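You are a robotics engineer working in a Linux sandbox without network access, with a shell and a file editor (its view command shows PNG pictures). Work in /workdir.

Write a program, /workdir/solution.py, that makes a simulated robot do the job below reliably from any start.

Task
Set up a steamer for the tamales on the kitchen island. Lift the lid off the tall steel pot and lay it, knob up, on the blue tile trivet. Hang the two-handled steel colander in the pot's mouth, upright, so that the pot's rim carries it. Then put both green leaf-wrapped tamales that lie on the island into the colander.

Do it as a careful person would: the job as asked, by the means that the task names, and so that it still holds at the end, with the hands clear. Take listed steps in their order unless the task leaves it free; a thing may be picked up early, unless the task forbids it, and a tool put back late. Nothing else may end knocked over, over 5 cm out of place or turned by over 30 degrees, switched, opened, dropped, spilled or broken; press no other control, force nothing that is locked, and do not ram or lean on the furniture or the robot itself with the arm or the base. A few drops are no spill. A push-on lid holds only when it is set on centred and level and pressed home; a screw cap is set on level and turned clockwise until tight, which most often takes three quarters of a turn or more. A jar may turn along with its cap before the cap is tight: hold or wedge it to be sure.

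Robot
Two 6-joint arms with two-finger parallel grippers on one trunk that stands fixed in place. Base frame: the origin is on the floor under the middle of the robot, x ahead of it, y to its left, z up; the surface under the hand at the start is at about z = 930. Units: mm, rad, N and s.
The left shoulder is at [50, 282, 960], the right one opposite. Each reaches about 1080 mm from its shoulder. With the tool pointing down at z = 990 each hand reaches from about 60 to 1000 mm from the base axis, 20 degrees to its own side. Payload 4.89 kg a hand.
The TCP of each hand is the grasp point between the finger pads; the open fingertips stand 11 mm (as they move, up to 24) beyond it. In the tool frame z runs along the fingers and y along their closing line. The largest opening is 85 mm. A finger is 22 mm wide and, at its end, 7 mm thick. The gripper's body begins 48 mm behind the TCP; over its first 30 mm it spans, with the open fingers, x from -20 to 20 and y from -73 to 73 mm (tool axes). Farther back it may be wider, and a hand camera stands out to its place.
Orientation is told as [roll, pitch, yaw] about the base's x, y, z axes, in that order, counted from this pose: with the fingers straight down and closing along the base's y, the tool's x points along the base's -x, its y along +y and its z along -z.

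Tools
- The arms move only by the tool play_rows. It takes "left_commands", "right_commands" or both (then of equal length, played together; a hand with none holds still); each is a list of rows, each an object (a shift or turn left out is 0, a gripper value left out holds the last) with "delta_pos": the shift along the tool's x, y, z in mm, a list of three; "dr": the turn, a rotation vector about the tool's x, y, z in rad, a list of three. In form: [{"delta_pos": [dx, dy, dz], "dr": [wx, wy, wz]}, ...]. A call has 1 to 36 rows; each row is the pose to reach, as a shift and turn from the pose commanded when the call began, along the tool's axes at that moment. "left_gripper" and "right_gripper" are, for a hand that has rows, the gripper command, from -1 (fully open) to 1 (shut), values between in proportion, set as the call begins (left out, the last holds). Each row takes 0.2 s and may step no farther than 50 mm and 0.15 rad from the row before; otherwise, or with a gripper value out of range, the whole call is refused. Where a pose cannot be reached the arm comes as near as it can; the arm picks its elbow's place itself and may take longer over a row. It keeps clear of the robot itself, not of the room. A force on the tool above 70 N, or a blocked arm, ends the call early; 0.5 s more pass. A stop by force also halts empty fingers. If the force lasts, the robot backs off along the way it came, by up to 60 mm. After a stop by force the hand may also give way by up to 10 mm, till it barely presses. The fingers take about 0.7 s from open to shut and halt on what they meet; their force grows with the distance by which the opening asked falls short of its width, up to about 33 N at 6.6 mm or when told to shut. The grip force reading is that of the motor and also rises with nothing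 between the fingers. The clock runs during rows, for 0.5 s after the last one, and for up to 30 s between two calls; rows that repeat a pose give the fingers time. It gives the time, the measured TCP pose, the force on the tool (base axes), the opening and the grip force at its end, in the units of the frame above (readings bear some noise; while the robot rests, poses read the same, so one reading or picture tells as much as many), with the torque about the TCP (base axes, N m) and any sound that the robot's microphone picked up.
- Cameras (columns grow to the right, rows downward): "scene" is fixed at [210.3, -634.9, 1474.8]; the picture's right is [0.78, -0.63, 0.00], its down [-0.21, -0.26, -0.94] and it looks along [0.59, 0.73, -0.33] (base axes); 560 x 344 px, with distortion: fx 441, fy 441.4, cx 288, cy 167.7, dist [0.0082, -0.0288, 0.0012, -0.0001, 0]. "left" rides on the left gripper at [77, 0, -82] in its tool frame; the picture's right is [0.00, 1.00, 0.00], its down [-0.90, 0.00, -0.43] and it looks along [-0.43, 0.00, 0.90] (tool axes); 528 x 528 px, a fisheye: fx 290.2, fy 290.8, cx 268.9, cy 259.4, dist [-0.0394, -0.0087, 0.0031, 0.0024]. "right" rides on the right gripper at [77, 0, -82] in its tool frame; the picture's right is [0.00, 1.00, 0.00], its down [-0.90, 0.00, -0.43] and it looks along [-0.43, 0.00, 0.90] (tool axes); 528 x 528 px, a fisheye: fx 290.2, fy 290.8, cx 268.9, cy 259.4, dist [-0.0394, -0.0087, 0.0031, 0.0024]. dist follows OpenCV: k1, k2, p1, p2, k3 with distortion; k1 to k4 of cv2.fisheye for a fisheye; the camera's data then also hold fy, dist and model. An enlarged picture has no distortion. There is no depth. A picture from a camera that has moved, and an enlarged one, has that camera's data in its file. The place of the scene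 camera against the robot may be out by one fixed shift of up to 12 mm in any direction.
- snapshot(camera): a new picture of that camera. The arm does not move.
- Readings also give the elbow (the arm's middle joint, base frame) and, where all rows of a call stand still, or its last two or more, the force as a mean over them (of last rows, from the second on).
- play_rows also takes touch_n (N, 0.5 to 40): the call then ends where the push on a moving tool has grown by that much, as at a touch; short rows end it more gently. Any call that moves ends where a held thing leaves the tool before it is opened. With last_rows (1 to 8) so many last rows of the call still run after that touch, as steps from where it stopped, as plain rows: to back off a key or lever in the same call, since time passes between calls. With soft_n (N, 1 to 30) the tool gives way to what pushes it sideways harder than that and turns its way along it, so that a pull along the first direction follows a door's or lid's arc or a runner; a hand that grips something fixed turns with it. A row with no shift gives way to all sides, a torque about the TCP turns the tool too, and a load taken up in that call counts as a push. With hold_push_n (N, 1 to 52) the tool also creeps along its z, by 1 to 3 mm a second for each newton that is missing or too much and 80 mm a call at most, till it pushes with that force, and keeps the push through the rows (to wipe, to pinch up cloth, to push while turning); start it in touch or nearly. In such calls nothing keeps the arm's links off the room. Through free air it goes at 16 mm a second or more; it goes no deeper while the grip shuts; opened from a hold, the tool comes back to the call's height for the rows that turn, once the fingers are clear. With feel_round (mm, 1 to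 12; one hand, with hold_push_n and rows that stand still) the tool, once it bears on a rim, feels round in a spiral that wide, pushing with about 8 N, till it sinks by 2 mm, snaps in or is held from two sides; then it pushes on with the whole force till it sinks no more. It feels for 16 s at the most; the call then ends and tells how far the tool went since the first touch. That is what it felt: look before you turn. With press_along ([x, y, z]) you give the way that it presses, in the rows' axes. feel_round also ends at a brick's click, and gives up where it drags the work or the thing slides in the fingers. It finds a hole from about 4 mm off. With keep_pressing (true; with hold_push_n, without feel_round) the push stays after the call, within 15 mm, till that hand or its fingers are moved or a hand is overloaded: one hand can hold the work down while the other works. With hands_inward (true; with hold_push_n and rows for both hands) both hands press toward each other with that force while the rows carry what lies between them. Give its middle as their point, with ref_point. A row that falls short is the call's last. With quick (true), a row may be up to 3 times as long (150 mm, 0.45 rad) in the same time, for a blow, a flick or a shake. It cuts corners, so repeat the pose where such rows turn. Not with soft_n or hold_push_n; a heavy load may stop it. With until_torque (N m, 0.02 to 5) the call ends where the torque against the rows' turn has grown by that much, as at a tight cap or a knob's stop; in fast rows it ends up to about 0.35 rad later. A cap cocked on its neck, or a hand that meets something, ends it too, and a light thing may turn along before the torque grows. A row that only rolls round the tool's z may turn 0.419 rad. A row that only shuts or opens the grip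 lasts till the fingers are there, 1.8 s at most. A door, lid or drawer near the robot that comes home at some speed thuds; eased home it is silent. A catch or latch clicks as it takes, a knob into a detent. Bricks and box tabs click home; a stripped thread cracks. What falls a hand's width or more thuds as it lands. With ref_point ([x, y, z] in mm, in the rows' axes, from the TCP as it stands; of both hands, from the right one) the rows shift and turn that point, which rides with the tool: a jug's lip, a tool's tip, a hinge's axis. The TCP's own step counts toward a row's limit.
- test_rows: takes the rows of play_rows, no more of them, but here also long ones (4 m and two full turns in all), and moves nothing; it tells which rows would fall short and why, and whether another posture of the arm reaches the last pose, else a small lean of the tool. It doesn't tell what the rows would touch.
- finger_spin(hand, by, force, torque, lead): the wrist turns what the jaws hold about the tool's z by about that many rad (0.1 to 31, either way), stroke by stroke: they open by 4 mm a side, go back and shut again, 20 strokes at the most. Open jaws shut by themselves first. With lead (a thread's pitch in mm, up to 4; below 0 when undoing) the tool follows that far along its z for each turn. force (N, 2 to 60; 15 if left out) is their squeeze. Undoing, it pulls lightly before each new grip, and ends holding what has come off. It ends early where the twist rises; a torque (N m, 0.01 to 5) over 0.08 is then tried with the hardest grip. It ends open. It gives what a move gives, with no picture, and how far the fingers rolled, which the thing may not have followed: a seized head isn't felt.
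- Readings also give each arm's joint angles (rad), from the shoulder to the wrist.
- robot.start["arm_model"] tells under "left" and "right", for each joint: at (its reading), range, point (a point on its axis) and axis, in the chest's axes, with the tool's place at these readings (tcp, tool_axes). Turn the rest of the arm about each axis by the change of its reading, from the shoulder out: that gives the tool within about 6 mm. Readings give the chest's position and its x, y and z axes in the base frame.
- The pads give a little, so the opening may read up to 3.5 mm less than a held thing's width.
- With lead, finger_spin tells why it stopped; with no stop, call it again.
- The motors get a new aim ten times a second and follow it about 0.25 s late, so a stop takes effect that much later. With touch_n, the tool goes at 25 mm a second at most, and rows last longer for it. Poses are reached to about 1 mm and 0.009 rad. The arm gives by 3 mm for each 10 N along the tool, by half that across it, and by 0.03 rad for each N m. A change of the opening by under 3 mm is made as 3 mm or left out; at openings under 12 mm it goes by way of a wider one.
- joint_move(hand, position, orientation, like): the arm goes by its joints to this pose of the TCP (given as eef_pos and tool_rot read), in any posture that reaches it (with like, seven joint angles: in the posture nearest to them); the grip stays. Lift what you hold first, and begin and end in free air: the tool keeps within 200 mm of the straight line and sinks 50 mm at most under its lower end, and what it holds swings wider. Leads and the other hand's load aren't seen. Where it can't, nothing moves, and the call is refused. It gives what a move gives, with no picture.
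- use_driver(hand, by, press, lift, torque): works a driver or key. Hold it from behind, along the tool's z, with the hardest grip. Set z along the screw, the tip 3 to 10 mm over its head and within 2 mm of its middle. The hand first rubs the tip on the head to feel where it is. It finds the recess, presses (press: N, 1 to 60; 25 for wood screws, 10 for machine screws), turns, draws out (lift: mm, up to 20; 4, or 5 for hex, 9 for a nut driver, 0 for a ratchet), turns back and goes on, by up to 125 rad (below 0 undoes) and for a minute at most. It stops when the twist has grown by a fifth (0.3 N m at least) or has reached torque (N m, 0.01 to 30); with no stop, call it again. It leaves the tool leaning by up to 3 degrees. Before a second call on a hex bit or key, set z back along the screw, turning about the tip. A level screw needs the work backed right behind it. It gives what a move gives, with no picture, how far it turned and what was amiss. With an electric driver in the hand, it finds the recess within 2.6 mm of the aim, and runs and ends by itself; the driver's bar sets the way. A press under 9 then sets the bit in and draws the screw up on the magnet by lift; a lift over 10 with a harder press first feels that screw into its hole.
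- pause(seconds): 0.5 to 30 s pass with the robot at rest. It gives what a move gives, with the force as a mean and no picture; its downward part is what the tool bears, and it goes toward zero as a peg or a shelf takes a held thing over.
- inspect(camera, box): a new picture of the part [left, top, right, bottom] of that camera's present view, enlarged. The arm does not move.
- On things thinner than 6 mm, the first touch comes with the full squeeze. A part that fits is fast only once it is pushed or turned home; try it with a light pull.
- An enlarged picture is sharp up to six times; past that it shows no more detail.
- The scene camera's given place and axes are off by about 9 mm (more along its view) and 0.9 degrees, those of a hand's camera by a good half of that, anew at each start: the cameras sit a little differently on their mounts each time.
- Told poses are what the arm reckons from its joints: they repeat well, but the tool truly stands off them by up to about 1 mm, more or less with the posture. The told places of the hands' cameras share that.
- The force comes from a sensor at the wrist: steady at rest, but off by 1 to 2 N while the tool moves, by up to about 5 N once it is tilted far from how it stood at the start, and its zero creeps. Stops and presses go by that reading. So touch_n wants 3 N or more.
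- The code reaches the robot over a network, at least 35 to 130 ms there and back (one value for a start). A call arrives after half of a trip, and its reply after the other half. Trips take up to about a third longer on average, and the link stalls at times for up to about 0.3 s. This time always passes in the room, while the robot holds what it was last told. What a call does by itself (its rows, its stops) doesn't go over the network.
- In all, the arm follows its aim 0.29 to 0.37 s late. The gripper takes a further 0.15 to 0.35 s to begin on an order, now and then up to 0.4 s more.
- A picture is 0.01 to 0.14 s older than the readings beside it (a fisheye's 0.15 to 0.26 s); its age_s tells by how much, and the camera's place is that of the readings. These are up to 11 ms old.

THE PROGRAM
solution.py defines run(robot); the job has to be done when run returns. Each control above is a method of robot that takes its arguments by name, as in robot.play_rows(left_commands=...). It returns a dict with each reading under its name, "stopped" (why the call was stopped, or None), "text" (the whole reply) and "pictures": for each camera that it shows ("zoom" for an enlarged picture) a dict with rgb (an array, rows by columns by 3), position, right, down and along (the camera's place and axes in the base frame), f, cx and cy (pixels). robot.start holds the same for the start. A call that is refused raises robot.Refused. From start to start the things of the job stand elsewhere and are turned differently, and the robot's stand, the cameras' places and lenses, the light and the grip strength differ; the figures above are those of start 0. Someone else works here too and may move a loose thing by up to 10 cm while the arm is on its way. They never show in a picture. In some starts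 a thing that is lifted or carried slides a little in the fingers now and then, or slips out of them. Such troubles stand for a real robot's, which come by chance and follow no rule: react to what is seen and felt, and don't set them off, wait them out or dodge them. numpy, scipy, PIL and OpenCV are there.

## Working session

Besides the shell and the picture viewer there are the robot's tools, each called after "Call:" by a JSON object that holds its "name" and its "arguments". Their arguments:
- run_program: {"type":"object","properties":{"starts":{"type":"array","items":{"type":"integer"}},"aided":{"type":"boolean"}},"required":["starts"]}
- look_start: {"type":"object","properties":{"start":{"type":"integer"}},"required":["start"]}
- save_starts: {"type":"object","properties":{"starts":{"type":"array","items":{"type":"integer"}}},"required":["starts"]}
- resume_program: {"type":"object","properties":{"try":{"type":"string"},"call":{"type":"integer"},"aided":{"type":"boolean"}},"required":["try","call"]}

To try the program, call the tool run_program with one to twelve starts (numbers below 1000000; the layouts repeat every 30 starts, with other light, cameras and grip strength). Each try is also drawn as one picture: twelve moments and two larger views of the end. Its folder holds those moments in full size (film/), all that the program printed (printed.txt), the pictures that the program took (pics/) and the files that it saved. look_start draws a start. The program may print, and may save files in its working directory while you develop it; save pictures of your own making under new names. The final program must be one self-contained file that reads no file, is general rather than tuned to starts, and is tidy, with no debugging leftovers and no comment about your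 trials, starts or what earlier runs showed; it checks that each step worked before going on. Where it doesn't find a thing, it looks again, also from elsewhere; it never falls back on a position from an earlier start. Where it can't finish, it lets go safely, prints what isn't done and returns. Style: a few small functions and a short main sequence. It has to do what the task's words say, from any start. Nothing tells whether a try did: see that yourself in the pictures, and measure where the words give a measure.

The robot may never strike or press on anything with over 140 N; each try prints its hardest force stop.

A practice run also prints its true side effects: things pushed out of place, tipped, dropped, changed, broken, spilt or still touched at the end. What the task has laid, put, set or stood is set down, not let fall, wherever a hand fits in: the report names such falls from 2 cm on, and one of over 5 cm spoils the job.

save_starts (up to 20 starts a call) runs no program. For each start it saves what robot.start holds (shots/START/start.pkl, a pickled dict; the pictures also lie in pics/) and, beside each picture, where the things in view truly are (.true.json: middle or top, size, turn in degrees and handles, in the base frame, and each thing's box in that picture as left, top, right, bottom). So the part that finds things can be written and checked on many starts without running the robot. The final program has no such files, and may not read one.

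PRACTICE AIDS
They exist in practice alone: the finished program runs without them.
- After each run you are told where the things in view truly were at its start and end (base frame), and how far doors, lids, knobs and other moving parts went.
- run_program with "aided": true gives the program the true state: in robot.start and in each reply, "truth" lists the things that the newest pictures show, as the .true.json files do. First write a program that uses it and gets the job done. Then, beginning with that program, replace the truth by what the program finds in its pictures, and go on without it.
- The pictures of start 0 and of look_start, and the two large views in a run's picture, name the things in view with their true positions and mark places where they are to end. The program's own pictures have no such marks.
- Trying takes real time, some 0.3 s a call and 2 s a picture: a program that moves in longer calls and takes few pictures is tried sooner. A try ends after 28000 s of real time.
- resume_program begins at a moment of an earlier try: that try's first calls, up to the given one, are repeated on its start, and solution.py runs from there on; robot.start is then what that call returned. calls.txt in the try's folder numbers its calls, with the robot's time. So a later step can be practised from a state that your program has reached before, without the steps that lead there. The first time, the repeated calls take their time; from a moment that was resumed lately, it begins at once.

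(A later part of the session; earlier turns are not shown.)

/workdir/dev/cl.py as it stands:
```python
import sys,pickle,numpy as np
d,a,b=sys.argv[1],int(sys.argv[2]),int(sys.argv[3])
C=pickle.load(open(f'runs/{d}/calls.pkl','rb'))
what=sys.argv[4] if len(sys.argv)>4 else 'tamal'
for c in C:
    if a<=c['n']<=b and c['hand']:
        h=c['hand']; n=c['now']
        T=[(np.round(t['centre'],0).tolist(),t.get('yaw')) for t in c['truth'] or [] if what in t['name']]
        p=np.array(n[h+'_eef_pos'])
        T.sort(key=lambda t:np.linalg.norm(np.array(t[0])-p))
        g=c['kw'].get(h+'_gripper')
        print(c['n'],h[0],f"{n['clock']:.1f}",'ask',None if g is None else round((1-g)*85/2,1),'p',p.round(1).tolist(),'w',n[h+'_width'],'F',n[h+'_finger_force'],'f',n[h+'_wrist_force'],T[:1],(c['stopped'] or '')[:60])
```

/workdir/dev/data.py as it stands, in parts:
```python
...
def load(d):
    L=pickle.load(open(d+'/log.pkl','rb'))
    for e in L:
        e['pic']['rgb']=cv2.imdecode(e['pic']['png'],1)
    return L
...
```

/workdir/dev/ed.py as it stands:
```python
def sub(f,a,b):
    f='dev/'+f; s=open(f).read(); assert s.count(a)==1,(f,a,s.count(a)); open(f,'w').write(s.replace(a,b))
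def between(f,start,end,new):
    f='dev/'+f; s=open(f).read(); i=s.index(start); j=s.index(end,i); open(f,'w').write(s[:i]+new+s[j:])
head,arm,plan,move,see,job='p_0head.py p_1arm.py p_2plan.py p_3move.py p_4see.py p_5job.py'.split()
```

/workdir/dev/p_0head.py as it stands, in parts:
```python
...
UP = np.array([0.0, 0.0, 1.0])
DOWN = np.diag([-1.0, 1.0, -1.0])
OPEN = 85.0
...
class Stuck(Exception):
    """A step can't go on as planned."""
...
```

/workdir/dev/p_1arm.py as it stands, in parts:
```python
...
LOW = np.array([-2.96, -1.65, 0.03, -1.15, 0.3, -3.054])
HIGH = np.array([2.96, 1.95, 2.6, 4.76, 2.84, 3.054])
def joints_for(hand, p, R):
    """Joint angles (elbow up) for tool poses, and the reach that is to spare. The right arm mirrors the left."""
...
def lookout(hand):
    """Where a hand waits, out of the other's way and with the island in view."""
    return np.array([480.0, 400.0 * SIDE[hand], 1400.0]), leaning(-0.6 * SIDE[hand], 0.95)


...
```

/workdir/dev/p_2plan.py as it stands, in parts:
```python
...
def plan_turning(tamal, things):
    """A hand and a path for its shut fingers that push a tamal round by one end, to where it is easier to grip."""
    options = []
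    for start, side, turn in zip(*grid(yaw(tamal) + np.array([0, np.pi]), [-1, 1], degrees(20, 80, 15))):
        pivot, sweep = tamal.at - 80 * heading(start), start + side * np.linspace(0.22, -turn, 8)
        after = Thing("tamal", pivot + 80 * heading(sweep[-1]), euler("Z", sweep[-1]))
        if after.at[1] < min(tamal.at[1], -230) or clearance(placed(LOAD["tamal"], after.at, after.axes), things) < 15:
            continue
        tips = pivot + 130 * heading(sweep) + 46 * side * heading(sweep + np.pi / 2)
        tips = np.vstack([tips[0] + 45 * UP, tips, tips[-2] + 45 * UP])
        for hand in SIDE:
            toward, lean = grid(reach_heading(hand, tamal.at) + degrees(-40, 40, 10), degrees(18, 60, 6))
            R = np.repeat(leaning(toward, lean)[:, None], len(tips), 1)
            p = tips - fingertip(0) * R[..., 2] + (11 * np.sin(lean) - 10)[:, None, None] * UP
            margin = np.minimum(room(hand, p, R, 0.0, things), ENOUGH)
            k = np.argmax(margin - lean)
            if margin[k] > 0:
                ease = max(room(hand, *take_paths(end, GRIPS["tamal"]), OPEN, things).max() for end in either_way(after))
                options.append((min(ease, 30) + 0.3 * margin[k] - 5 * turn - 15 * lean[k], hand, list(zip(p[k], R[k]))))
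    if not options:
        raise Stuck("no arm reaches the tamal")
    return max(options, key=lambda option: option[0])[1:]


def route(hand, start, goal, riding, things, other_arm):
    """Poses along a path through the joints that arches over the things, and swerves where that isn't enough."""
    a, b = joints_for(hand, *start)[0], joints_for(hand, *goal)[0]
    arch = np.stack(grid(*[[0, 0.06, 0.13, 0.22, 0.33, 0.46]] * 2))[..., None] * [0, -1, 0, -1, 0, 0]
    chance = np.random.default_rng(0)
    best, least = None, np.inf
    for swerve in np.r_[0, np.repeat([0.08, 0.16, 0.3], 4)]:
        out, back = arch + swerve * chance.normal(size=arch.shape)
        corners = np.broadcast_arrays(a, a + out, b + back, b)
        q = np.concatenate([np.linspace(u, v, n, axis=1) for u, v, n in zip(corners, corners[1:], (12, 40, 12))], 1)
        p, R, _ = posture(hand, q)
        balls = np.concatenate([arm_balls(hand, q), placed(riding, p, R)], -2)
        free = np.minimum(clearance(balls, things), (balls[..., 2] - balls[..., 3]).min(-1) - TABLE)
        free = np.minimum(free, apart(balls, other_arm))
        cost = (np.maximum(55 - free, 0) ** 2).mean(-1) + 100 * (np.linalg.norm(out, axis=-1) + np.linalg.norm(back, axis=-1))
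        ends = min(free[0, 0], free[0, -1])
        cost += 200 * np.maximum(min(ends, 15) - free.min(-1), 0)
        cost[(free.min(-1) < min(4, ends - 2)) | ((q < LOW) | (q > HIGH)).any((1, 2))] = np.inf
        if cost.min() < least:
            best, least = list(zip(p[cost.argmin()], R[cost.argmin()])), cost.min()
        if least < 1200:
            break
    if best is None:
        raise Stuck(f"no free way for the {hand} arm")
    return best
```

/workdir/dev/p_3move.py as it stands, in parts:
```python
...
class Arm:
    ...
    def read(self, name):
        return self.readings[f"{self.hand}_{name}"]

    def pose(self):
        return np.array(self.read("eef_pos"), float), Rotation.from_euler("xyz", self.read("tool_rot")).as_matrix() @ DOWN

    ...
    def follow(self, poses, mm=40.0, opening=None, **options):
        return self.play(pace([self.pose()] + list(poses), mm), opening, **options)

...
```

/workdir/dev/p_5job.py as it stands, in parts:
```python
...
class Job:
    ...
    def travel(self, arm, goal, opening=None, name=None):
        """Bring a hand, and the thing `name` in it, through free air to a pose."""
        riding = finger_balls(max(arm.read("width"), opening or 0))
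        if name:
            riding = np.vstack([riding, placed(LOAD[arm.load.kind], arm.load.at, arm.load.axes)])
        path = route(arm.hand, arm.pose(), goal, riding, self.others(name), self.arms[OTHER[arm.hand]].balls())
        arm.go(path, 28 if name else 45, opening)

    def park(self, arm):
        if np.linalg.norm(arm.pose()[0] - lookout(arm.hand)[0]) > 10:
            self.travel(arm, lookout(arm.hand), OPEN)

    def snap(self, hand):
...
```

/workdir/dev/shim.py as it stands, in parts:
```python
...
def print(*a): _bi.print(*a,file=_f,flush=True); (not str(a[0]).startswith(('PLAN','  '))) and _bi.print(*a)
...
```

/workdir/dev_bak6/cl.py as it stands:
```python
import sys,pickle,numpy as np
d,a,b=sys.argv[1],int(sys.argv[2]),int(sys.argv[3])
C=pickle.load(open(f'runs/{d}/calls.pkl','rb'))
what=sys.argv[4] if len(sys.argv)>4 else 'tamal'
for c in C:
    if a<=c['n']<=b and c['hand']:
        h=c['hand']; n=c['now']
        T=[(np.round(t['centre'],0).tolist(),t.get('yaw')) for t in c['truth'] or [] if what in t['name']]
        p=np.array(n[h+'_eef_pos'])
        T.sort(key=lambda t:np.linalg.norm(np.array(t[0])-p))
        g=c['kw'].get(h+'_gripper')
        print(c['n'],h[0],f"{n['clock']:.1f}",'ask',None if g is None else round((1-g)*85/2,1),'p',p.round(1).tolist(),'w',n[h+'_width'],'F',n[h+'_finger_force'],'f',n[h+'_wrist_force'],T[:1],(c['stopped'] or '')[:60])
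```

```bash
cd /workdir; cat dev/p_4see.py; cat dev/shim.py; cat build.sh; ls; ls runs | tail -12
```

```text
# ---------------------------------------------------------------- pictures

ISLAND = np.stack(grid(np.arange(360, 1130, 8.0), np.arange(-440, 620, 8.0), TABLE), -1)


class View:
    """A hand camera's picture. `error` says how the camera truly sits: a shift and a turn in its own axes."""

    def __init__(self, picture, error):
        self.picture = picture
        axes = np.c_[picture["right"], picture["down"], picture["along"]]
        self.at = picture["position"] + axes @ error[:3]
        self.axes = axes @ Rotation.from_rotvec(error[3:]).as_matrix()
        self.lens = np.array([[picture["f"], 0, picture["cx"]], [0, picture["fy"], picture["cy"]], [0, 0, 1]])

    def pixels(self, points):
        x, y, z = ((points.reshape(-1, 3) - self.at) @ self.axes).T.astype(np.float32)
        off = np.sqrt(x * x + y * y) + 1e-6
        angle = np.minimum(np.arctan2(off, z), 1.6)
        scale = angle * np.polyval(np.r_[self.picture["dist"][::-1], 1].astype(np.float32), angle ** 2) / off
        (fx, _, cx), (_, fy, cy), _ = self.lens.astype(np.float32)
        return np.stack([cx + fx * scale * x, cy + fy * scale * y], -1).reshape(points.shape[:-1] + (2,))

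    def on_table(self, pixels):
        rays = cv2.fisheye.undistortPoints(pixels[:, None].astype(float), self.lens, self.picture["dist"])[:, 0]
        rays = np.c_[rays, np.ones(len(rays))] @ self.axes.T
        return self.at + rays * (TABLE - self.at[2]) / rays[:, 2:]


def read_off(sheet, pixels):
    flat = cv2.remap(sheet, pixels.reshape(len(pixels), -1, 2), None, cv2.INTER_LINEAR)
    return flat.reshape(pixels.shape[:-1] + sheet.shape[2:])


def same_grain(views):
    """The pixels at which two views show the same spots of the island's top."""
    x, y = np.meshgrid(np.arange(380, 1100, 1.5), np.arange(-400, 700, 1.5))
    top = np.dstack([x, y, np.full(x.shape, TABLE)])
    greys = [np.log(read_off(view.picture["rgb"].mean(-1, np.float32), view.pixels(top)) + 10) for view in views]
    a, b = (np.clip(cv2.GaussianBlur(grey, None, 1.5) - cv2.GaussianBlur(grey, None, 8), -0.2, 0.2) for grey in greys)
    spots = []
    for row, col in zip(*grid(*(np.arange(40, n - 40, 24) for n in x.shape))):
        match = cv2.matchTemplate(b[row - 40:row + 41, col - 40:col + 41], a[row - 20:row + 21, col - 20:col + 21],
                                  cv2.TM_CCOEFF_NORMED)
        _, peak, _, (u, v) = cv2.minMaxLoc(match)
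        if 0.6 < peak < 1 and 0 < min(u, v) and max(u, v) < 40:
            spots.append((top[row, col], top[row + v - 20, col + u - 20]))
    return [view.pixels(np.reshape(spots, (-1, 2, 3))[:, k]) for k, view in enumerate(views)]


def calibrate(pictures):
    """How a hand's camera truly sits: the error with which its pictures from several poses agree best."""
    usual = np.repeat([3.0, 0.005], 3)
    pairs = [(pair, same_grain([View(picture, np.zeros(6)) for picture in pair])) for pair in combinations(pictures, 2)]

    def misfit(error):
        gaps = [View(a, usual * error).on_table(u) - View(b, usual * error).on_table(v)
                for (a, b), (u, v) in pairs if len(u) > 20]
        return np.concatenate([error] + gaps, axis=None)

    return usual * least_squares(misfit, least_squares(misfit, np.zeros(6), loss="soft_l1").x, loss="cauchy").x


class Sight(View):
    """A view with maps of its edges and colours, and of where the robot's balls leave the room in the clear."""

    def __init__(self, picture, error, balls):
        super().__init__(picture, error)
        self.clear = np.zeros(picture["rgb"].shape[:2], np.float32)
        cv2.circle(self.clear, (round(picture["cx"]), round(picture["cy"])), round(1.04 * picture["f"]), 1, -1)
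        for ball, (u, v) in zip(balls, self.pixels(balls[:, :3])):
            ray = ball[:3] - self.at
            if ray @ self.axes[:, 2] > ball[3]:
                size = 1.15 * picture["f"] * np.arcsin(ball[3] / np.linalg.norm(ray))
                cv2.circle(self.clear, (round(u), round(v)), round(size), 0, -1)
        light = np.log(cv2.GaussianBlur(picture["rgb"].astype(np.float32), None, 0.7) + 8)
        slope = (cv2.Sobel(light, -1, 1, 0) + 1j * cv2.Sobel(light, -1, 0, 1)) / 8
        edge = (slope ** 2).mean(-1) / ((np.abs(slope) ** 2).mean(-1) + 0.06 ** 2)
        top = self.pixels(ISLAND[None])
        r, g, b = np.moveaxis(light - np.median(read_off(light, top)[read_off(self.clear, top) > 0.5], 0), -1, 0)
        bright = np.maximum(g + 2 * (g - b) - 1.05, 1.5 * (light[..., 1] - 5.22))
        yellow = np.clip(5 * bright, 0, 1) * np.clip(10 * (g - b - 0.1), 0, 1)
        green = np.clip(5 * np.minimum(g - b + 1.7 * (g - r) - 0.12, 2 * (g - b)), 0, 1) * (1 - yellow)
        glint = 2 * int(6 * picture["f"] / max(self.at[2] - TABLE, 100)) + 1
        self.maps = {"edge": np.dstack([edge.real, edge.imag]), "yellow": yellow,
                     "green": cv2.morphologyEx(cv2.medianBlur(green, 3), cv2.MORPH_CLOSE, np.ones((glint, glint))),
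                     "blue": np.clip(6 * (b - r - 0.34), 0, 1)}

    def past(self, things):
        """The same sight without the parts that these things fill."""
        sight = copy(self)
        sight.clear = self.clear.copy()
        for thing in things:
            shell = np.concatenate([ring(radius, z) for radius, z in SECTIONS[thing.kind] if radius < 125])
            cv2.fillConvexPoly(sight.clear, cv2.convexHull(self.pixels(thing.at + shell @ thing.axes.T).astype(np.int32)), 0)
        return sight

    def blurred(self, name, pixels):
        """A map, blurred; what is hidden shows no edge and may have any colour."""
        sheet = self.maps[name].copy()
        sheet[self.clear == 0] = 0 if name == "edge" else 0.3
        return cv2.GaussianBlur(sheet, None, pixels)


# ---------------------------------------------------------------- finding things

def ring(radius, z, n=40):
    return radius * heading(np.linspace(0, 2 * np.pi, n + 1)) + z * UP


def handles(root, bar, half, z):
    corners = np.array([(root, -half, z), (bar - 3, -half, z), (bar, -half / 2, z), (bar, half / 2, z),
                        (bar - 3, half, z), (root, half, z)])
    one = np.transpose([np.interp(np.linspace(0, 5, 11), range(6), v) for v in corners.T])
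    return one, one * [-1, 1, 1]


def strokes(*lines):
    """Both ends of each short piece of some lines."""
    return np.concatenate([np.stack([line[:-1], line[1:]], 1) for line in lines])


def patch(x, y):
    """Pairs of points, inside and outside of a rectangle's sides."""
    steps = list(zip(*grid(np.linspace(-0.8, 0.8, 5), [1.5, 6.0, 16.0], [-1, 1])))
    return np.array([[(a * x, s * (y - d), 0), (a * x, s * (y + d), 0)] for a, d, s in steps]
                    + [[(s * (x - d), a * y, 0), (s * (x + d), a * y, 0)] for a, d, s in steps])


# The map in which a thing shows, its outline, and the least likeness at which it counts as seen.
LOOKS = {"pot": ("edge", strokes(ring(103, -5), ring(107, 0)), 0.3),
         "lid": ("edge", strokes(ring(110.5, -42.5, 64), ring(18, 0, 28)), 0.3),
         "colander": ("edge", strokes(ring(112, -5.5), ring(119, -1), ring(58, -105, 20), *handles(122, 147, 31, -4)), 0.3),
         "tamal": ("green", patch(64, 35), 0.35),
         "trivet": ("blue", patch(85, 85), 0.35),
         "block": ("yellow", patch(52, 33), 0.25)}


def likeness(sights, kind, at, axes, blur=0.7):
    """How well each sight shows a thing's edges or colour at each of these poses, from 0 to about 1."""
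    name, pairs, _ = LOOKS[kind]
    points = at[:, None, None] + (pairs.reshape(-1, 3) @ np.swapaxes(axes, -1, -2)).reshape(-1, len(pairs), 2, 3)
    scores = []
    for sight in sights:
        sheet = sight.blurred(name, blur * sight.lens[0, 0] / np.linalg.norm(at.mean(0) - sight.at))
        pixels = sight.pixels(points)
        if name == "edge":
            u, v = np.moveaxis(pixels[:, :, 1] - pixels[:, :, 0], -1, 0)
            edge = read_off(sheet, (pixels[:, :, 1] + pixels[:, :, 0]) / 2)
            scores.append(((edge[..., 0] * (v * v - u * u) - edge[..., 1] * 2 * u * v) / (u * u + v * v + 1e-6)).mean(-1))
        else:
            scores.append(-np.diff(read_off(sheet, pixels)).mean((-1, -2)))
    return np.array(scores)


def evidence(sights, thing):
    """How surely a thing is at its pose: its likeness over the parts that are in the clear."""
    points = (thing.at + LOOKS[thing.kind][1] @ thing.axes.T)[None]
    clear = np.array([read_off(sight.clear, sight.pixels(points)).mean() for sight in sights])
    scores = likeness(sights, thing.kind, thing.at[None], thing.axes[None])[:, 0]
    return scores.sum() / max(clear.sum(), 0.6)


def is_seen(sights, thing, expected=False):
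    """Whether the pictures show a thing; less will do where it is expected."""
    return evidence(sights, thing) > LOOKS[thing.kind][2] * (0.65 if expected else 1)


def fit(sights, thing, shift, turn):
    """A thing's pose, refined by a narrowing search from a doubt in each of its shifts and turns."""
    chance, doubt = np.random.default_rng(0), np.r_[shift * np.ones(3), turn * np.ones(3)]
    mean, spread = np.zeros(6), np.eye(6)
    for blur in np.geomspace(1 + 0.4 * doubt[0], 0.7, 12):
        tries = chance.multivariate_normal(mean, spread, 300)
        turns = Rotation.from_rotvec(tries[:, 3:] * doubt[3:]).as_matrix()
        scores = likeness(sights, thing.kind, thing.at + tries[:, :3] * doubt[:3], turns @ thing.axes, blur).sum(0)
        best = tries[np.argsort(0.002 * dot(tries, tries) - scores)[:30]]
        mean, spread = best.mean(0), 1.1 * np.cov(best.T) + 0.15 * spread
    return Thing(thing.kind, thing.at + mean[:3] * doubt[:3], Rotation.from_rotvec(mean[3:] * doubt[3:]).as_matrix() @ thing.axes)


YAWS = euler("Z", degrees(-90, 87, 3))
TILTS = euler("XY", *grid(*[degrees(-18, 18, 2)] * 2))


def best_turn(sights, thing, turns):
    """A thing, turned on its place by the one of some turns that suits the pictures best."""
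    axes = thing.axes @ turns
    scores = likeness(sights, thing.kind, np.tile(thing.at, (len(axes), 1)), axes, 2.0).sum(0)
    return thing._replace(axes=axes[scores.argmax()])


def find(sights, kind, z, near=None):
    """All level things of a kind at a height, the surest first; on the whole island, or near a place."""
    name = LOOKS[kind][0]
    places = ISLAND + (z - TABLE) * UP
    if near is not None:
        places = places[np.hypot(*(places - near)[:, :2].T) < 130]
    if name != "edge":
        places = places[np.max([read_off(s.maps[name] * s.clear, s.pixels(places[None]))[0] for s in sights], 0) > 0.4]
    if not len(places):
        return []
    yaws = euler("Z", [0.0] if name == "edge" else degrees(0, 165, 15))
    scores = np.array([likeness(sights, kind, places, axes[None], 4.0).sum(0) for axes in yaws])
    found, least = [], 0.4 * scores.max()
    while scores.max() > least and len(found) < 3:
        k, n = np.unravel_index(scores.argmax(), scores.shape)
        thing = fit(sights, Thing(kind, places[n], yaws[k]), [6, 6, 0], [0, 0, 0.12])
        found.append(fit(sights, best_turn(sights, thing, YAWS), [2, 2, 0], [0, 0, 0.04]))
        scores[:, np.linalg.norm(places - places[n], axis=-1) < 70] = 0
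    found = [thing for thing in found if is_seen(sights, thing, near is not None)]
    found.sort(key=lambda thing: -evidence(sights, thing))
    return [thing for k, thing in enumerate(found) if all(gap(thing.at, surer.at) > 65 for surer in found[:k])]




# ---- development shim
import pickle as _pk, time as _tm, builtins as _bi
_f=open('trace.txt','w')
def print(*a): _bi.print(*a,file=_f,flush=True); (not str(a[0]).startswith(('PLAN','  '))) and _bi.print(*a)
class _Spy:
    def __init__(s,robot):
        s.r=robot; s.start=robot.start; s.Refused=robot.Refused; s.last_truth=robot.start.get('truth',[]); s.tag='start'; s.log=[]; s.calls=[]; s.n=0; s.note(robot.start,'start',{})
    def note(s,r,name,kw):
        T=r.get('truth')
        if T is not None: s.last_truth=T
        if 'clock' in r: s.now={k:v for k,v in r.items() if k not in('pictures','truth','text','arm_model')}
        s.calls.append(dict(n=s.n,name=name,hand='left' if 'left_commands' in kw else 'right' if 'right_commands' in kw else None,kw={k:v for k,v in kw.items() if 'commands' not in k},truth=T,now=s.now,stopped=r.get('stopped'),fresh='clock' in r))
        if r.get('stopped'): print(f'    [{s.n}] stop',r['stopped'][:90])
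        for cam,p in r['pictures'].items():
            q={k:v for k,v in p.items() if k!='rgb'}; q['png']=cv2.imencode('.png',p['rgb'])[1]
            s.log.append(dict(n=s.n,tag=s.tag,cam=cam,pic=q,truth=T,now=s.now))
    def __getattr__(s,name):
        def call(**kw):
            s.n+=1
            r=getattr(s.r,name)(**kw); s.note(r,name,kw); return r
        return call
def _tagged(f,tag):
    def g(*a,**k):
        SPY.tag=tag(*a); return f(*a,**k)
    return g
survey=_tagged(survey,lambda *a:'survey'); get_bearings=_tagged(get_bearings,lambda *a:'cal')
look_closely=_tagged(look_closely,lambda *a:('close ' if a[4]>20 else 'at ')+a[3].kind); look_at_load=_tagged(look_at_load,lambda *a:'load '+a[1].load.kind)
def _err(t):
    k={'stock pot':('pot',86),'stock pot lid':('lid',21),'colander':('colander',62.5),'tile trivet':('trivet',4),'leaf-wrapped tamal':('tamal',0),'block of cheese':('block',0)}
    C=[np.array(x['centre'])+k[x['name']][1]*t.axes[:,2] for x in _recent() if k.get(x['name'],(0,))[0]==t.kind]
    return f"{t.kind}{np.round(t.at).astype(int).tolist()} t{np.degrees(tilt(t)):.0f} "+(f"e{np.round(min((t.at-c for c in C),key=np.linalg.norm)).astype(int).tolist()}" if C else '')
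def _recent(): return [t for c in SPY.calls[-4:] for t in c['truth'] or []][::-1]
def _after(f,show):
    def g(*a,**k):
        r=f(*a,**k); print(f'  [{SPY.n}]',show(r,*a)); return r
    return g
recognise=_after(recognise,lambda r,job,S:f'SURVEY {bool(r)} in={job.laid_in} '+' | '.join(_err(t)+f' {evidence(S,t):.2f}' for t in job.things.values()))
look_closely=_after(look_closely,lambda r,*a:'CLOSE '+_err(r))
look_at_load=_after(look_at_load,lambda r,job,arm,t:'LOAD '+_err(arm.carried())+(' -> '+_err(job.things[t]) if t else ''))
best_plan=_after(best_plan,lambda r,*a:f'PLAN {r.thing.kind} {r.hand} {r.score:.1f} {r.put and r.put[-2][0].round()}')
sees_tamal_inside=_after(_tagged(sees_tamal_inside,lambda *a:'inside'),lambda r,*a:f'INSIDE {r}')
calibrate=_after(calibrate,lambda r,*a:f'CAL {r[:3].round(1)} {np.degrees(r[3:]).round(2)}')
_run=run
def run(robot):
    global SPY
    SPY=spy=_Spy(robot); t0=_tm.process_time()
    try: _run(spy)
    finally:
        _pk.dump(spy.log,open('log.pkl','wb')); _pk.dump(spy.calls,open('calls.pkl','wb')); print('  cpu',round(_tm.process_time()-t0))
#!/bin/bash
cd /workdir/dev
case $1 in
 aided) cat p_0head.py p_1arm.py p_2plan.py p_3move.py p_5job.py aided.py shim.py;;
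 dev) cat p_0head.py p_1arm.py p_2plan.py p_3move.py p_4see.py p_5job.py shim.py;;
 final) cat p_0head.py p_1arm.py p_2plan.py p_3move.py p_4see.py p_5job.py;;
esac > ../solution.py
python3 -m py_compile ../solution.py
__pycache__
build.sh
dev
dev_bak6
mont.py
pics
runs
shots
show_truth.py
solution.py
start0
064_start34
064_start44
064_start61
064_start63
065_start32
065_start33
065_start36
065_start39
065_start41
065_start42
065_start44
065_start46
```

```bash
cd /workdir; python3 dev/cl.py 065_start44 95 130; cat runs/065_start44/printed.txt | head -60
```

```text
95 l 185.7 ask None p [645.5, -177.5, 1103.7] w 80.4 F 0.1 f [0.3, -0.3, 1.0] [([628.0, -193.0, 944.0], 132.0)] 
96 l 187.4 ask None p [631.8, -162.7, 1160.3] w 80.4 F 0.1 f [1.0, -0.3, -0.1] [([628.0, -193.0, 944.0], 132.0)] 
99 l 192.9 ask 85.0 p [481.0, 402.2, 1398.3] w 85.2 F 0.1 f [0.6, -0.3, 0.2] [([628.0, -193.0, 944.0], 132.0)] 
104 r 203.6 ask 0.0 p [1047.1, -113.2, 1002.8] w 0.0 F 32.0 f [0.7, -1.5, 0.9] [([1018.0, -167.0, 944.0], -57.0)] 
105 r 206.9 ask None p [1046.6, -114.5, 958.4] w 0.0 F 32.1 f [0.8, -0.7, 1.9] [([1018.0, -167.0, 943.0], -57.0)] stopped in row 10 (right hand): the force on the tool change
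106 r 208.6 ask None p [1046.4, -114.5, 1003.3] w 0.0 F 32.3 f [0.7, -0.3, 0.6] [([1018.0, -167.0, 944.0], -57.0)] 
107 r 213.6 ask 85.0 p [479.0, -399.1, 1399.4] w 85.2 F 0.1 f [0.2, -0.5, 1.1] [([628.0, -193.0, 944.0], 132.0)] 
112 r 223.7 ask 0.0 p [1047.7, -113.7, 1003.8] w 0.0 F 32.1 f [0.3, -0.7, 1.5] [([1018.0, -167.0, 944.0], -57.0)] 
113 r 226.4 ask None p [1046.5, -114.1, 958.6] w 0.0 F 31.9 f [2.1, -1.8, 4.9] [([1018.0, -167.0, 944.0], -57.0)] 
114 r 231.7 ask None p [941.3, -149.9, 957.9] w 0.0 F 32.3 f [1.2, 0.4, 4.9] [([923.0, -205.0, 943.0], -45.0)] 
115 r 233.4 ask None p [953.5, -141.0, 999.4] w 0.0 F 31.8 f [0.4, -1.1, 1.3] [([923.0, -205.0, 944.0], -45.0)] 
116 r 238.0 ask 85.0 p [479.7, -399.7, 1398.8] w 85.2 F 0.1 f [0.3, -0.6, 1.4] [([628.0, -193.0, 944.0], 132.0)] 
121 r 250.4 ask 85.0 p [912.3, -196.3, 1019.0] w 85.2 F 0.1 f [-0.3, 0.1, 0.2] [([909.0, -202.0, 944.0], -46.0)] 
125 r 255.2 ask 85.0 p [912.4, -196.6, 1018.5] w 85.2 F 0.0 f [-0.1, 0.5, -0.4] [([847.0, -189.0, 944.0], -46.0)] 
126 r 256.1 ask None p [912.4, -196.6, 1018.5] w 85.2 F 0.1 f [-0.1, 0.5, -0.3] [([847.0, -189.0, 944.0], -46.0)] 
127 r 258.0 ask None p [904.8, -189.3, 1077.0] w 85.2 F 0.0 f [0.4, 0.2, -0.4] [([847.0, -189.0, 944.0], -46.0)] 
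The left arm did not get there: stopped in row 6 (left hand): the held thing left the tool; the commanded pose is now the measured one.
The tamal is not where it was.
no free way for the right arm.
no free way for the right arm.
no free way for the right arm.
no free way for the right arm.
no free way for the right arm.
no free way for the right arm.
no free way for the right arm.
no free way for the right arm.
no free way for the right arm.
no free way for the right arm.
no free way for the right arm.
no free way for the right arm.
no free way for the right arm.
no free way for the right arm.
no free way for the right arm.
no free way for the right arm.
no free way for the right arm.
no free way for the right arm.
no free way for the right arm.
no free way for the right arm.
Not done: put a tamal into the colander
Not done: put a tamal into the colander
```

```bash
cd /workdir; cat runs/065_start44/trace.txt | cut -c1-420 | grep -v "no free way" | tail -22; cat > dev/d1.py <<'E'
import sys,pickle,numpy as np
src=''.join(open(f'dev/{f}').read() for f in ['p_0head.py','p_1arm.py','p_2plan.py','p_3move.py'])
exec(src)
C=pickle.load(open('runs/065_start44/calls.pkl','rb'))
c=[c for c in C if c['n']==127][0]
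n=c['now']
p=np.array(n['right_eef_pos']);R=Rotation.from_euler('xyz',n['right_tool_rot']).as_matrix()@DOWN
print(p,R.round(2),n['right_joint angles'])
q,sp=joints_for('right',p,R);print(q.round(3),sp, (q-LOW).round(2),(HIGH-q).round(2))
print([ (t['name'],np.round(t['centre'])) for t in c['truth']])
E
python3 dev/d1.py
```

```text
  [77] SURVEY True in=0 colander[905, 42, 1150] t0 e[2, 3, 0] 0.48 | lid[826, 385, 982] t0 e[2, 2, -4] 0.52 | pot[905, 42, 1102] t0 e[0, 1, 0] 0.07 | trivet[824, 383, 938] t0 e[-3, -2, 0] 0.00 | block[482, 317, 950] t0  0.63 | tamal[644, -232, 944] t0 e[-2, 0, 0] 0.69 | tamal[1012, -167, 944] t0 e[-6, 0, 0] 0.33
  [77] PLAN tamal left 1.3 [ 904.   44. 1083.]
  [80] CLOSE tamal[645, -233, 944] t0 e[-1, -1, 0]
  [83] CLOSE tamal[646, -233, 944] t0 e[0, -1, 0]
  [86] CLOSE tamal[647, -233, 944] t0 e[1, -1, 0]
    [92] stop stopped in row 6 (left hand): the held thing left the tool; the commanded pose is now the 
The left arm did not get there: stopped in row 6 (left hand): the held thing left the tool; the commanded pose is now the measured one.
  [98] INSIDE False
  [103] SURVEY True in=0 colander[906, 41, 1150] t0 e[3, 2, 0] 0.49 | lid[827, 386, 982] t0 e[3, 3, -4] 0.51 | pot[906, 41, 1102] t0 e[1, 0, 0] 0.14 | trivet[824, 383, 938] t0 e[-3, -2, 0] 0.00 | block[482, 317, 950] t0  0.63 | tamal[625, -192, 944] t0 e[-3, 1, 0] 0.75 | tamal[1012, -167, 944] t0 e[-6, 0, 0] 0.33
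  [103] PLAN tamal left -inf None
  [103] PLAN tamal left -inf None
    [105] stop stopped in row 10 (right hand): the force on the tool changed by as much as was asked; the
  [111] SURVEY True in=0 colander[906, 41, 1150] t0 e[3, 2, 0] 0.48 | lid[826, 386, 982] t0 e[2, 3, -4] 0.56 | pot[906, 41, 1102] t0 e[1, 0, 0] 0.12 | trivet[824, 383, 938] t0 e[-3, -2, 0] 0.00 | block[482, 317, 950] t0  0.63 | tamal[625, -192, 944] t0 e[-3, 1, 0] 0.73 | tamal[1012, -167, 944] t0 e[-6, 0, 0] 0.33
  [111] PLAN tamal left -inf None
  [111] PLAN tamal left -inf None
  [120] SURVEY True in=0 colander[905, 42, 1150] t0 e[2, 3, 0] 0.47 | lid[826, 387, 982] t0 e[2, 4, -4] 0.52 | pot[905, 42, 1102] t0 e[0, 1, 0] 0.07 | trivet[824, 383, 938] t0 e[-3, -2, 0] 0.00 | block[482, 317, 950] t0  0.63 | tamal[625, -192, 944] t0 e[-3, 1, 0] 0.73 | tamal[919, -203, 944] t0 e[-4, 2, 0] 0.48
  [120] PLAN tamal right -5.3 [ 902.   42. 1083.]
  [120] PLAN tamal right 8.7 [559.  40. 948.]
The tamal is not where it was.
Not done: put a tamal into the colander
Not done: put a tamal into the colander
  cpu 96
[ 904.8 -189.3 1077. ] [[-0.74  0.66  0.14]
 [ 0.65  0.76 -0.11]
 [-0.18  0.01 -0.98]] [0.148, 1.126, 0.0, 0.024, 1.271, 1.7, 0.857]
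[0.149 1.137 0.    1.258 1.7   0.856] -0.20625775988116857 [ 3.11  2.79 -0.03  2.41  1.4   3.91] [2.81 0.81 2.6  3.5  1.14 2.2 ]
[('stock pot lid', array([824., 383., 965.])), ('tile trivet', array([827., 385., 934.])), ('colander', array([ 903.,   39., 1087.])), ('stock pot', array([ 905.,   41., 1016.])), ('leaf-wrapped tamal', array([ 628., -193.,  944.])), ('leaf-wrapped tamal', array([ 847., -189.,  944.]))]
```

```bash
cd /workdir; python3 dev/cl.py 058_start40 136 150; grep -n -B8 -A3 "no free way" runs/058_start40/trace.txt | cut -c1-420; cat > dev/d1.py <<'E'
import sys,pickle,numpy as np
src=''.join(open(f'dev/{f}').read() for f in ['p_0head.py','p_1arm.py','p_2plan.py','p_3move.py'])
exec(src)
C=pickle.load(open('runs/058_start40/calls.pkl','rb'))
for c in C:
  if 138<=c['n']<=146:
    n=c['now']
    p=np.array(n['left_eef_pos']);R=Rotation.from_euler('xyz',n['left_tool_rot']).as_matrix()@DOWN
    q,sp=joints_for('left',p,R);print(c['n'],c['name'],p,q.round(3),sp.round(1), (q-LOW).round(2),(HIGH-q).round(2))
E
python3 dev/d1.py
```

```text
137 l 249.1 ask None p [582.2, 10.0, 990.9] w 85.1 F 0.0 f [-0.2, -1.5, 1.7] [([599.0, -1.0, 944.0], 148.0)] 
140 l 253.5 ask None p [595.2, 1.3, 949.7] w 85.1 F 0.1 f [0.2, -1.7, 2.1] [([599.0, -1.0, 944.0], 148.0)] 
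143 l 255.6 ask 85.0 p [595.0, 1.2, 945.4] w 85.1 F 0.1 f [-0.5, -1.8, 1.4] [([599.0, -1.0, 944.0], 148.0)] 
144 l 259.5 ask 63.7 p [595.0, 1.5, 952.3] w 65.7 F 10.5 f [0.4, -1.3, -0.4] [([599.0, -1.0, 946.0], 148.0)] 
145 l 261.0 ask 63.7 p [595.0, 1.5, 952.4] w 65.7 F 10.2 f [0.3, -1.6, -0.5] [([599.0, -1.0, 946.0], 148.0)] 
146 l 261.8 ask None p [595.0, 1.5, 952.4] w 65.7 F 10.5 f [0.3, -1.1, -0.5] [([599.0, -1.0, 946.0], 148.0)] 
147 l 264.2 ask None p [585.1, 0.1, 980.0] w 65.7 F 9.4 f [-0.1, -1.7, -0.2] [([589.0, -2.0, 972.0], 148.0)] 
149 l 273.7 ask None p [585.7, -0.1, 952.4] w 65.7 F 9.7 f [-0.4, -1.2, 1.3] [([589.0, -2.0, 944.0], 148.0)] stopped in row 7 (left hand): the force on the tool changed 
150 l 275.6 ask 80.0 p [585.8, 0.0, 952.4] w 80.5 F 0.1 f [0.2, -1.3, 1.8] [([589.0, -2.0, 944.0], 148.0)] 
30-  [112] CLOSE tamal[1023, -283, 944] t0 e[1, 0, 0]
31-  [123] LOAD tamal[602, 0, 994] t0 e[1, 1, 2]
32-    [125] stop stopped in row 11 (right hand): the force on the tool changed by as much as was asked; the
33-  [133] SURVEY True in=1 colander[921, 71, 1150] t0 e[0, 0, 0] 0.45 | lid[810, 382, 982] t0 e[2, 3, -4] 0.54 | pot[921, 71, 1102] t0 e[0, -1, 0] 0.06 | trivet[807, 381, 938] t0 e[-3, -2, 0] 0.01 | block[531, 243, 950] t0  0.60 | tamal[600, 0, 944] t0 e[1, 1, 0] 0.65
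34-  [133] PLAN tamal left 8.2 [ 919.   72. 1109.]
35-  [136] CLOSE tamal[598, 0, 944] t0 e[-1, 1, 0]
36-  [139] CLOSE tamal[597, 0, 944] t0 e[-2, 1, 0]
37-  [142] CLOSE tamal[599, -1, 944] t0 e[0, 0, 0]
38:no free way for the left arm.
39-    [149] stop stopped in row 7 (left hand): the force on the tool changed by as much as was asked; the c
40-  [154] INSIDE False
41-  [159] SURVEY True in=1 colander[922, 73, 1150] t0 e[1, 2, 0] 0.48 | lid[811, 382, 982] t4 e[2, 2, -4] 0.58 | pot[922, 73, 1102] t0 e[1, 1, 0] 0.08 | trivet[807, 381, 938] t0 e[-3, -2, 0] 0.02 | block[531, 243, 950] t0  0.60 | tamal[588, -1, 944] t0 e[-1, 1, 0] 0.66
138 pause [582.3   9.9 991.3] [0.442 0.279 1.841 2.575 1.516 3.035] 321.6 [3.4  1.93 1.81 3.73 1.22 6.09] [2.52 1.67 0.76 2.18 1.32 0.02]
139 snapshot [582.3   9.9 991.3] [0.442 0.279 1.841 2.575 1.516 3.035] 321.6 [3.4  1.93 1.81 3.73 1.22 6.09] [2.52 1.67 0.76 2.18 1.32 0.02]
140 play_rows [595.2   1.3 949.7] [0.447 0.369 1.833 2.644 1.52  3.037] 319.0 [3.41 2.02 1.8  3.79 1.22 6.09] [2.51 1.58 0.77 2.12 1.32 0.02]
141 pause [595.2   1.3 949.7] [0.446 0.368 1.834 2.647 1.519 3.037] 319.5 [3.41 2.02 1.8  3.8  1.22 6.09] [2.51 1.58 0.77 2.11 1.32 0.02]
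142 snapshot [595.2   1.3 949.7] [0.446 0.368 1.834 2.647 1.519 3.037] 319.5 [3.41 2.02 1.8  3.8  1.22 6.09] [2.51 1.58 0.77 2.11 1.32 0.02]
143 play_rows [595.    1.2 945.4] [0.447 0.374 1.839 2.658 1.519 3.037] 321.0 [3.41 2.02 1.81 3.81 1.22 6.09] [2.51 1.58 0.76 2.1  1.32 0.02]
144 play_rows [595.    1.5 952.3] [0.447 0.364 1.834 2.646 1.521 3.038] 319.5 [3.41 2.01 1.8  3.8  1.22 6.09] [2.51 1.59 0.77 2.11 1.32 0.02]
145 play_rows [595.    1.5 952.4] [0.447 0.364 1.834 2.646 1.521 3.038] 319.5 [3.41 2.01 1.8  3.8  1.22 6.09] [2.51 1.59 0.77 2.11 1.32 0.02]
146 play_rows [595.    1.5 952.4] [0.447 0.364 1.834 2.646 1.521 3.038] 319.5 [3.41 2.01 1.8  3.8  1.22 6.09] [2.51 1.59 0.77 2.11 1.32 0.02]
```

```bash
cd /workdir; sed -i 's/138<=c\[.n.\]<=146/147<=c["n"]<=148/' dev/d1.py; cat >> dev/d1.py <<'E'
c=[c for c in C if c['n']==147][0]
print([ (t['name'],np.round(t['centre']),t.get('turn')) for t in c['truth']])
print(c['now']['left_joint angles'])
E
python3 dev/d1.py; sed -n 38,60p runs/058_start40/trace.txt | cut -c1-300
```

```text
147 play_rows [5.851e+02 1.000e-01 9.800e+02] [0.459 0.313 1.824 2.587 1.53  3.058] 316.3 [3.42 1.96 1.79 3.74 1.23 6.11] [ 2.5   1.64  0.78  2.17  1.31 -0.  ]
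148 pause [5.851e+02 1.000e-01 9.800e+02] [0.459 0.313 1.824 2.587 1.53  3.058] 316.3 [3.42 1.96 1.79 3.74 1.23 6.11] [ 2.5   1.64  0.78  2.17  1.31 -0.  ]
[('stock pot lid', array([808., 379., 965.]), None), ('tile trivet', array([810., 383., 934.]), None), ('colander', array([ 921.,   71., 1087.]), None), ('stock pot', array([ 921.,   72., 1016.]), None), ('leaf-wrapped tamal', array([ 921.,   70., 1079.]), None), ('leaf-wrapped tamal', array([589.,  -2., 972.]), None), ('block of cheese', array([530., 243., 950.]), None)]
[0.459, 0.312, 0.0, 1.824, 2.587, 1.531, 3.058]
no free way for the left arm.
    [149] stop stopped in row 7 (left hand): the force on the tool changed by as much as was asked; the c
  [154] INSIDE False
  [159] SURVEY True in=1 colander[922, 73, 1150] t0 e[1, 2, 0] 0.48 | lid[811, 382, 982] t4 e[2, 2, -4] 0.58 | pot[922, 73, 1102] t0 e[1, 1, 0] 0.08 | trivet[807, 381, 938] t0 e[-3, -2, 0] 0.02 | block[531, 243, 950] t0  0.60 | tamal[588, -1, 944] t0 e[-1, 1, 0] 0.66
  [159] PLAN tamal left 1.5 [ 919.   75. 1110.]
  [162] CLOSE tamal[588, -2, 944] t0 e[-1, 0, 0]
  [165] CLOSE tamal[589, -2, 944] t0 e[0, 0, 0]
  [168] CLOSE tamal[590, -3, 944] t0 e[1, -1, 0]
  [178] LOAD tamal[922, 75, 1188] t1 e[-1, 1, 2] -> colander[921, 71, 1150] t0 e[0, 0, 0]
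    [180] stop stopped in row 18 (left hand): the force on the tool changed by as much as was asked; the 
  [185] INSIDE True
  [190] SURVEY True in=2 colander[922, 74, 1150] t0 e[1, 3, 0] 0.43 | lid[811, 382, 982] t4 e[1, 2, -4] 0.60 | pot[922, 74, 1102] t0 e[1, 2, 0] 0.09 | trivet[807, 381, 938] t0 e[-3, -2, 0] 0.01 | block[531, 243, 950] t0  0.59
  cpu 38
```

```bash
cd /workdir; python3 - <<'E'
exec(open('dev/ed.py').read())
sub(plan,"a, b = joints_for(hand, *start)[0], joints_for(hand, *goal)[0]","a, b = (np.clip(joints_for(hand, *pose)[0], LOW, HIGH) for pose in (start, goal))")
sub(plan,'raise Stuck(f"no free way for the {hand} arm")','raise Stuck(f"There is no free way for the {hand} arm")')
sub(plan,'raise Stuck("no arm reaches the tamal")','raise Stuck("No arm reaches the tamal")')
sub(plan,"(11 * np.sin(lean) - 10)","(11 * np.sin(lean) - 7)")
sub(job,'''        if np.linalg.norm(arm.pose()[0] - lookout(arm.hand)[0]) > 10:
            self.travel(arm, lookout(arm.hand), OPEN)
''','''        """Bring an empty hand to its lookout; where the way is barred, from a little higher up."""
        if np.linalg.norm(arm.pose()[0] - lookout(arm.hand)[0]) > 10:
            try:
                self.travel(arm, lookout(arm.hand), OPEN)
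            except Stuck:
                p, R = arm.pose()
                arm.follow([(p + 50 * UP - [15, 0, 0], R)], 5, touch_n=5)
                self.travel(arm, lookout(arm.hand), OPEN)
''')
E
./build.sh dev
```

```text
(no output)
```

Call:
{"name": "run_program", "arguments": {"starts": [44,74,61,43,47,48,49,35], "aided": true}}

```text
start 44: the program ran to its end; ended at 262 s after 143 calls; force stops 0; side effects: none; picture: runs/066_start44/film.png
truly, at the start (base frame, mm): stock pot lid middle [906.0, 41.0, 1123.0], turned 175.0 degrees; tile trivet middle [827.0, 385.0, 934.0], turned 51.0 degrees; colander middle [511.0, 20.0, 992.0], turned 90.0 degrees; stock pot middle [906.0, 41.0, 1016.0], turned 175.0 degrees; leaf-wrapped tamal middle [646.0, -232.0, 944.0], turned 139.0 degrees; leaf-wrapped tamal middle [1018.0, -167.0, 944.0], turned -57.0 degrees
truly, at the end (base frame, mm): stock pot lid middle [823.0, 383.0, 965.0], turned 156.0 degrees; tile trivet middle [827.0, 385.0, 934.0], turned 51.0 degrees; colander middle [904.0, 40.0, 1087.0], turned 31.0 degrees; stock pot middle [906.0, 41.0, 1016.0], turned 175.0 degrees; leaf-wrapped tamal middle [910.0, 36.0, 1078.0], turned 142.0 degrees; leaf-wrapped tamal middle [901.0, 40.0, 1105.0], turned 7.0 degrees

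start 74: the program ran to its end; ended at 338 s after 186 calls; force stops 0; side effects: none; picture: runs/066_start74/film.png
truly, at the start (base frame, mm): stock pot lid middle [906.0, 41.0, 1123.0], turned 175.0 degrees; tile trivet middle [827.0, 385.0, 934.0], turned 51.0 degrees; colander middle [511.0, 20.0, 992.0], turned 90.0 degrees; stock pot middle [906.0, 41.0, 1016.0], turned 175.0 degrees; leaf-wrapped tamal middle [646.0, -232.0, 944.0], turned 139.0 degrees; leaf-wrapped tamal middle [1018.0, -167.0, 944.0], turned -57.0 degrees; block of cheese middle [481.0, 320.0, 950.0]
truly, at the end (base frame, mm): stock pot lid middle [824.0, 382.0, 965.0], turned 154.0 degrees; tile trivet middle [827.0, 385.0, 934.0], turned 51.0 degrees; colander middle [906.0, 40.0, 1087.0], turned 40.0 degrees; stock pot middle [906.0, 41.0, 1016.0], turned 175.0 degrees; leaf-wrapped tamal middle [899.0, 41.0, 1107.0], turned 143.0 degrees; leaf-wrapped tamal middle [907.0, 39.0, 1079.0], turned -38.0 degrees
The tamal is not where it was.

start 61: the program ran to its end; ended at 289 s after 164 calls; force stops 0; side effects: none; picture: runs/066_start61/film.png
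truly, at the start (base frame, mm): stock pot lid middle [909.0, 67.0, 1123.0], turned -100.0 degrees; tile trivet middle [803.0, 373.0, 934.0], turned 147.0 degrees; colander middle [551.0, 80.0, 992.0], turned 84.0 degrees; stock pot middle [909.0, 67.0, 1016.0], turned -100.0 degrees; leaf-wrapped tamal middle [768.0, -266.0, 944.0], turned 102.0 degrees; leaf-wrapped tamal middle [1014.0, -179.0, 944.0], turned -174.0 degrees
truly, at the end (base frame, mm): stock pot lid middle [802.0, 371.0, 965.0], turned -37.0 degrees; tile trivet middle [803.0, 373.0, 934.0], turned 147.0 degrees; colander middle [909.0, 67.0, 1087.0], turned 80.0 degrees; stock pot middle [910.0, 67.0, 1016.0], turned -100.0 degrees; leaf-wrapped tamal middle [914.0, 62.0, 1079.0], turned 144.0 degrees; leaf-wrapped tamal middle [912.0, 65.0, 1106.0], turned -37.0 degrees

start 43: the program ran to its end; ended at 249 s after 136 calls; force stops 0; side effects: none; picture: runs/066_start43/film.png
truly, at the start (base frame, mm): stock pot lid middle [850.0, 158.0, 1123.0], turned 178.0 degrees; tile trivet middle [837.0, 445.0, 934.0], turned 133.0 degrees; colander middle [513.0, 209.0, 992.0], turned 90.0 degrees; stock pot middle [850.0, 158.0, 1016.0], turned 178.0 degrees; leaf-wrapped tamal middle [552.0, -155.0, 944.0], turned 2.0 degrees; leaf-wrapped tamal middle [740.0, -188.0, 944.0], turned 12.0 degrees
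truly, at the end (base frame, mm): stock pot lid middle [834.0, 444.0, 965.0], turned -179.0 degrees; tile trivet middle [837.0, 445.0, 934.0], turned 133.0 degrees; colander middle [849.0, 158.0, 1087.0], turned 51.0 degrees; stock pot middle [849.0, 158.0, 1016.0], turned 178.0 degrees; leaf-wrapped tamal middle [852.0, 158.0, 1078.0], turned 2.0 degrees; leaf-wrapped tamal middle [850.0, 158.0, 1106.0], turned 26.0 degrees

start 47: the program ran to its end; ended at 239 s after 134 calls; force stops 0; side effects: none; picture: runs/066_start47/film.png
truly, at the start (base frame, mm): stock pot lid middle [957.0, 163.0, 1123.0], turned -166.0 degrees; tile trivet middle [845.0, 418.0, 934.0], turned 100.0 degrees; colander middle [501.0, 172.0, 992.0], turned 117.0 degrees; stock pot middle [957.0, 163.0, 1016.0], turned -166.0 degrees; leaf-wrapped tamal middle [553.0, -169.0, 944.0], turned -8.0 degrees; leaf-wrapped tamal middle [682.0, -273.0, 944.0], turned -81.0 degrees
truly, at the end (base frame, mm): stock pot lid middle [843.0, 416.0, 965.0], turned 166.0 degrees; tile trivet middle [845.0, 418.0, 934.0], turned 100.0 degrees; colander middle [954.0, 162.0, 1088.0], turned 82.0 degrees; stock pot middle [956.0, 163.0, 1016.0], turned -166.0 degrees; leaf-wrapped tamal middle [954.0, 164.0, 1079.0], turned 8.0 degrees; leaf-wrapped tamal middle [957.0, 165.0, 1107.0], turned -25.0 degrees

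start 48: the program ran to its end; ended at 230 s after 134 calls; force stops 0; side effects: none; picture: runs/066_start48/film.png
truly, at the start (base frame, mm): stock pot lid middle [934.0, 32.0, 1123.0], turned -91.0 degrees; tile trivet middle [953.0, 369.0, 934.0], turned -116.0 degrees; colander middle [586.0, 48.0, 992.0], turned 145.0 degrees; stock pot middle [934.0, 32.0, 1016.0], turned -91.0 degrees; leaf-wrapped tamal middle [706.0, -235.0, 944.0], turned 173.0 degrees; leaf-wrapped tamal middle [913.0, -312.0, 944.0], turned 95.0 degrees
truly, at the end (base frame, mm): stock pot lid middle [952.0, 366.0, 965.0], turned -92.0 degrees; tile trivet middle [953.0, 369.0, 934.0], turned -116.0 degrees; colander middle [934.0, 31.0, 1087.0], turned 108.0 degrees; stock pot middle [934.0, 32.0, 1016.0], turned -91.0 degrees; leaf-wrapped tamal middle [932.0, 31.0, 1079.0], turned 170.0 degrees; leaf-wrapped tamal middle [940.0, 35.0, 1107.0], turned 37.0 degrees

start 49: the program ran to its end; ended at 294 s after 163 calls; force stops 0; side effects: none; picture: runs/066_start49/film.png
truly, at the start (base frame, mm): stock pot lid middle [958.0, 82.0, 1123.0], turned -83.0 degrees; tile trivet middle [914.0, 368.0, 934.0], turned -169.0 degrees; colander middle [550.0, 35.0, 992.0], turned -99.0 degrees; stock pot middle [958.0, 82.0, 1016.0], turned -83.0 degrees; leaf-wrapped tamal middle [777.0, -178.0, 944.0], turned 176.0 degrees; leaf-wrapped tamal middle [960.0, -362.0, 944.0], turned -143.0 degrees
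truly, at the end (base frame, mm): stock pot lid middle [912.0, 366.0, 965.0], turned -100.0 degrees; tile trivet middle [914.0, 368.0, 934.0], turned -169.0 degrees; colander middle [961.0, 81.0, 1087.0], turned -131.0 degrees; stock pot middle [958.0, 82.0, 1016.0], turned -83.0 degrees; leaf-wrapped tamal middle [950.0, 79.0, 1078.0], turned -174.0 degrees; leaf-wrapped tamal middle [958.0, 83.0, 1104.0], turned -23.0 degrees

start 35: the program ran to its end; ended at 254 s after 136 calls; force stops 0; side effects: none; picture: runs/066_start35/film.png
truly, at the start (base frame, mm): stock pot lid middle [778.0, 0.0, 1123.0], turned -1.0 degrees; tile trivet middle [837.0, 351.0, 934.0], turned -122.0 degrees; colander middle [480.0, 20.0, 992.0], turned 90.0 degrees; stock pot middle [778.0, 0.0, 1016.0], turned -1.0 degrees; leaf-wrapped tamal middle [485.0, -302.0, 944.0], turned -72.0 degrees; leaf-wrapped tamal middle [710.0, -251.0, 944.0], turned -17.0 degrees; block of cheese middle [450.0, 320.0, 950.0]
truly, at the end (base frame, mm): stock pot lid middle [834.0, 349.0, 965.0], turned 40.0 degrees; tile trivet middle [837.0, 351.0, 934.0], turned -122.0 degrees; colander middle [776.0, 3.0, 1087.0], turned 109.0 degrees; stock pot middle [778.0, 0.0, 1016.0], turned -1.0 degrees; leaf-wrapped tamal middle [779.0, 0.0, 1079.0], turned -36.0 degrees; leaf-wrapped tamal middle [777.0, 0.0, 1107.0], turned 9.0 degrees
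```

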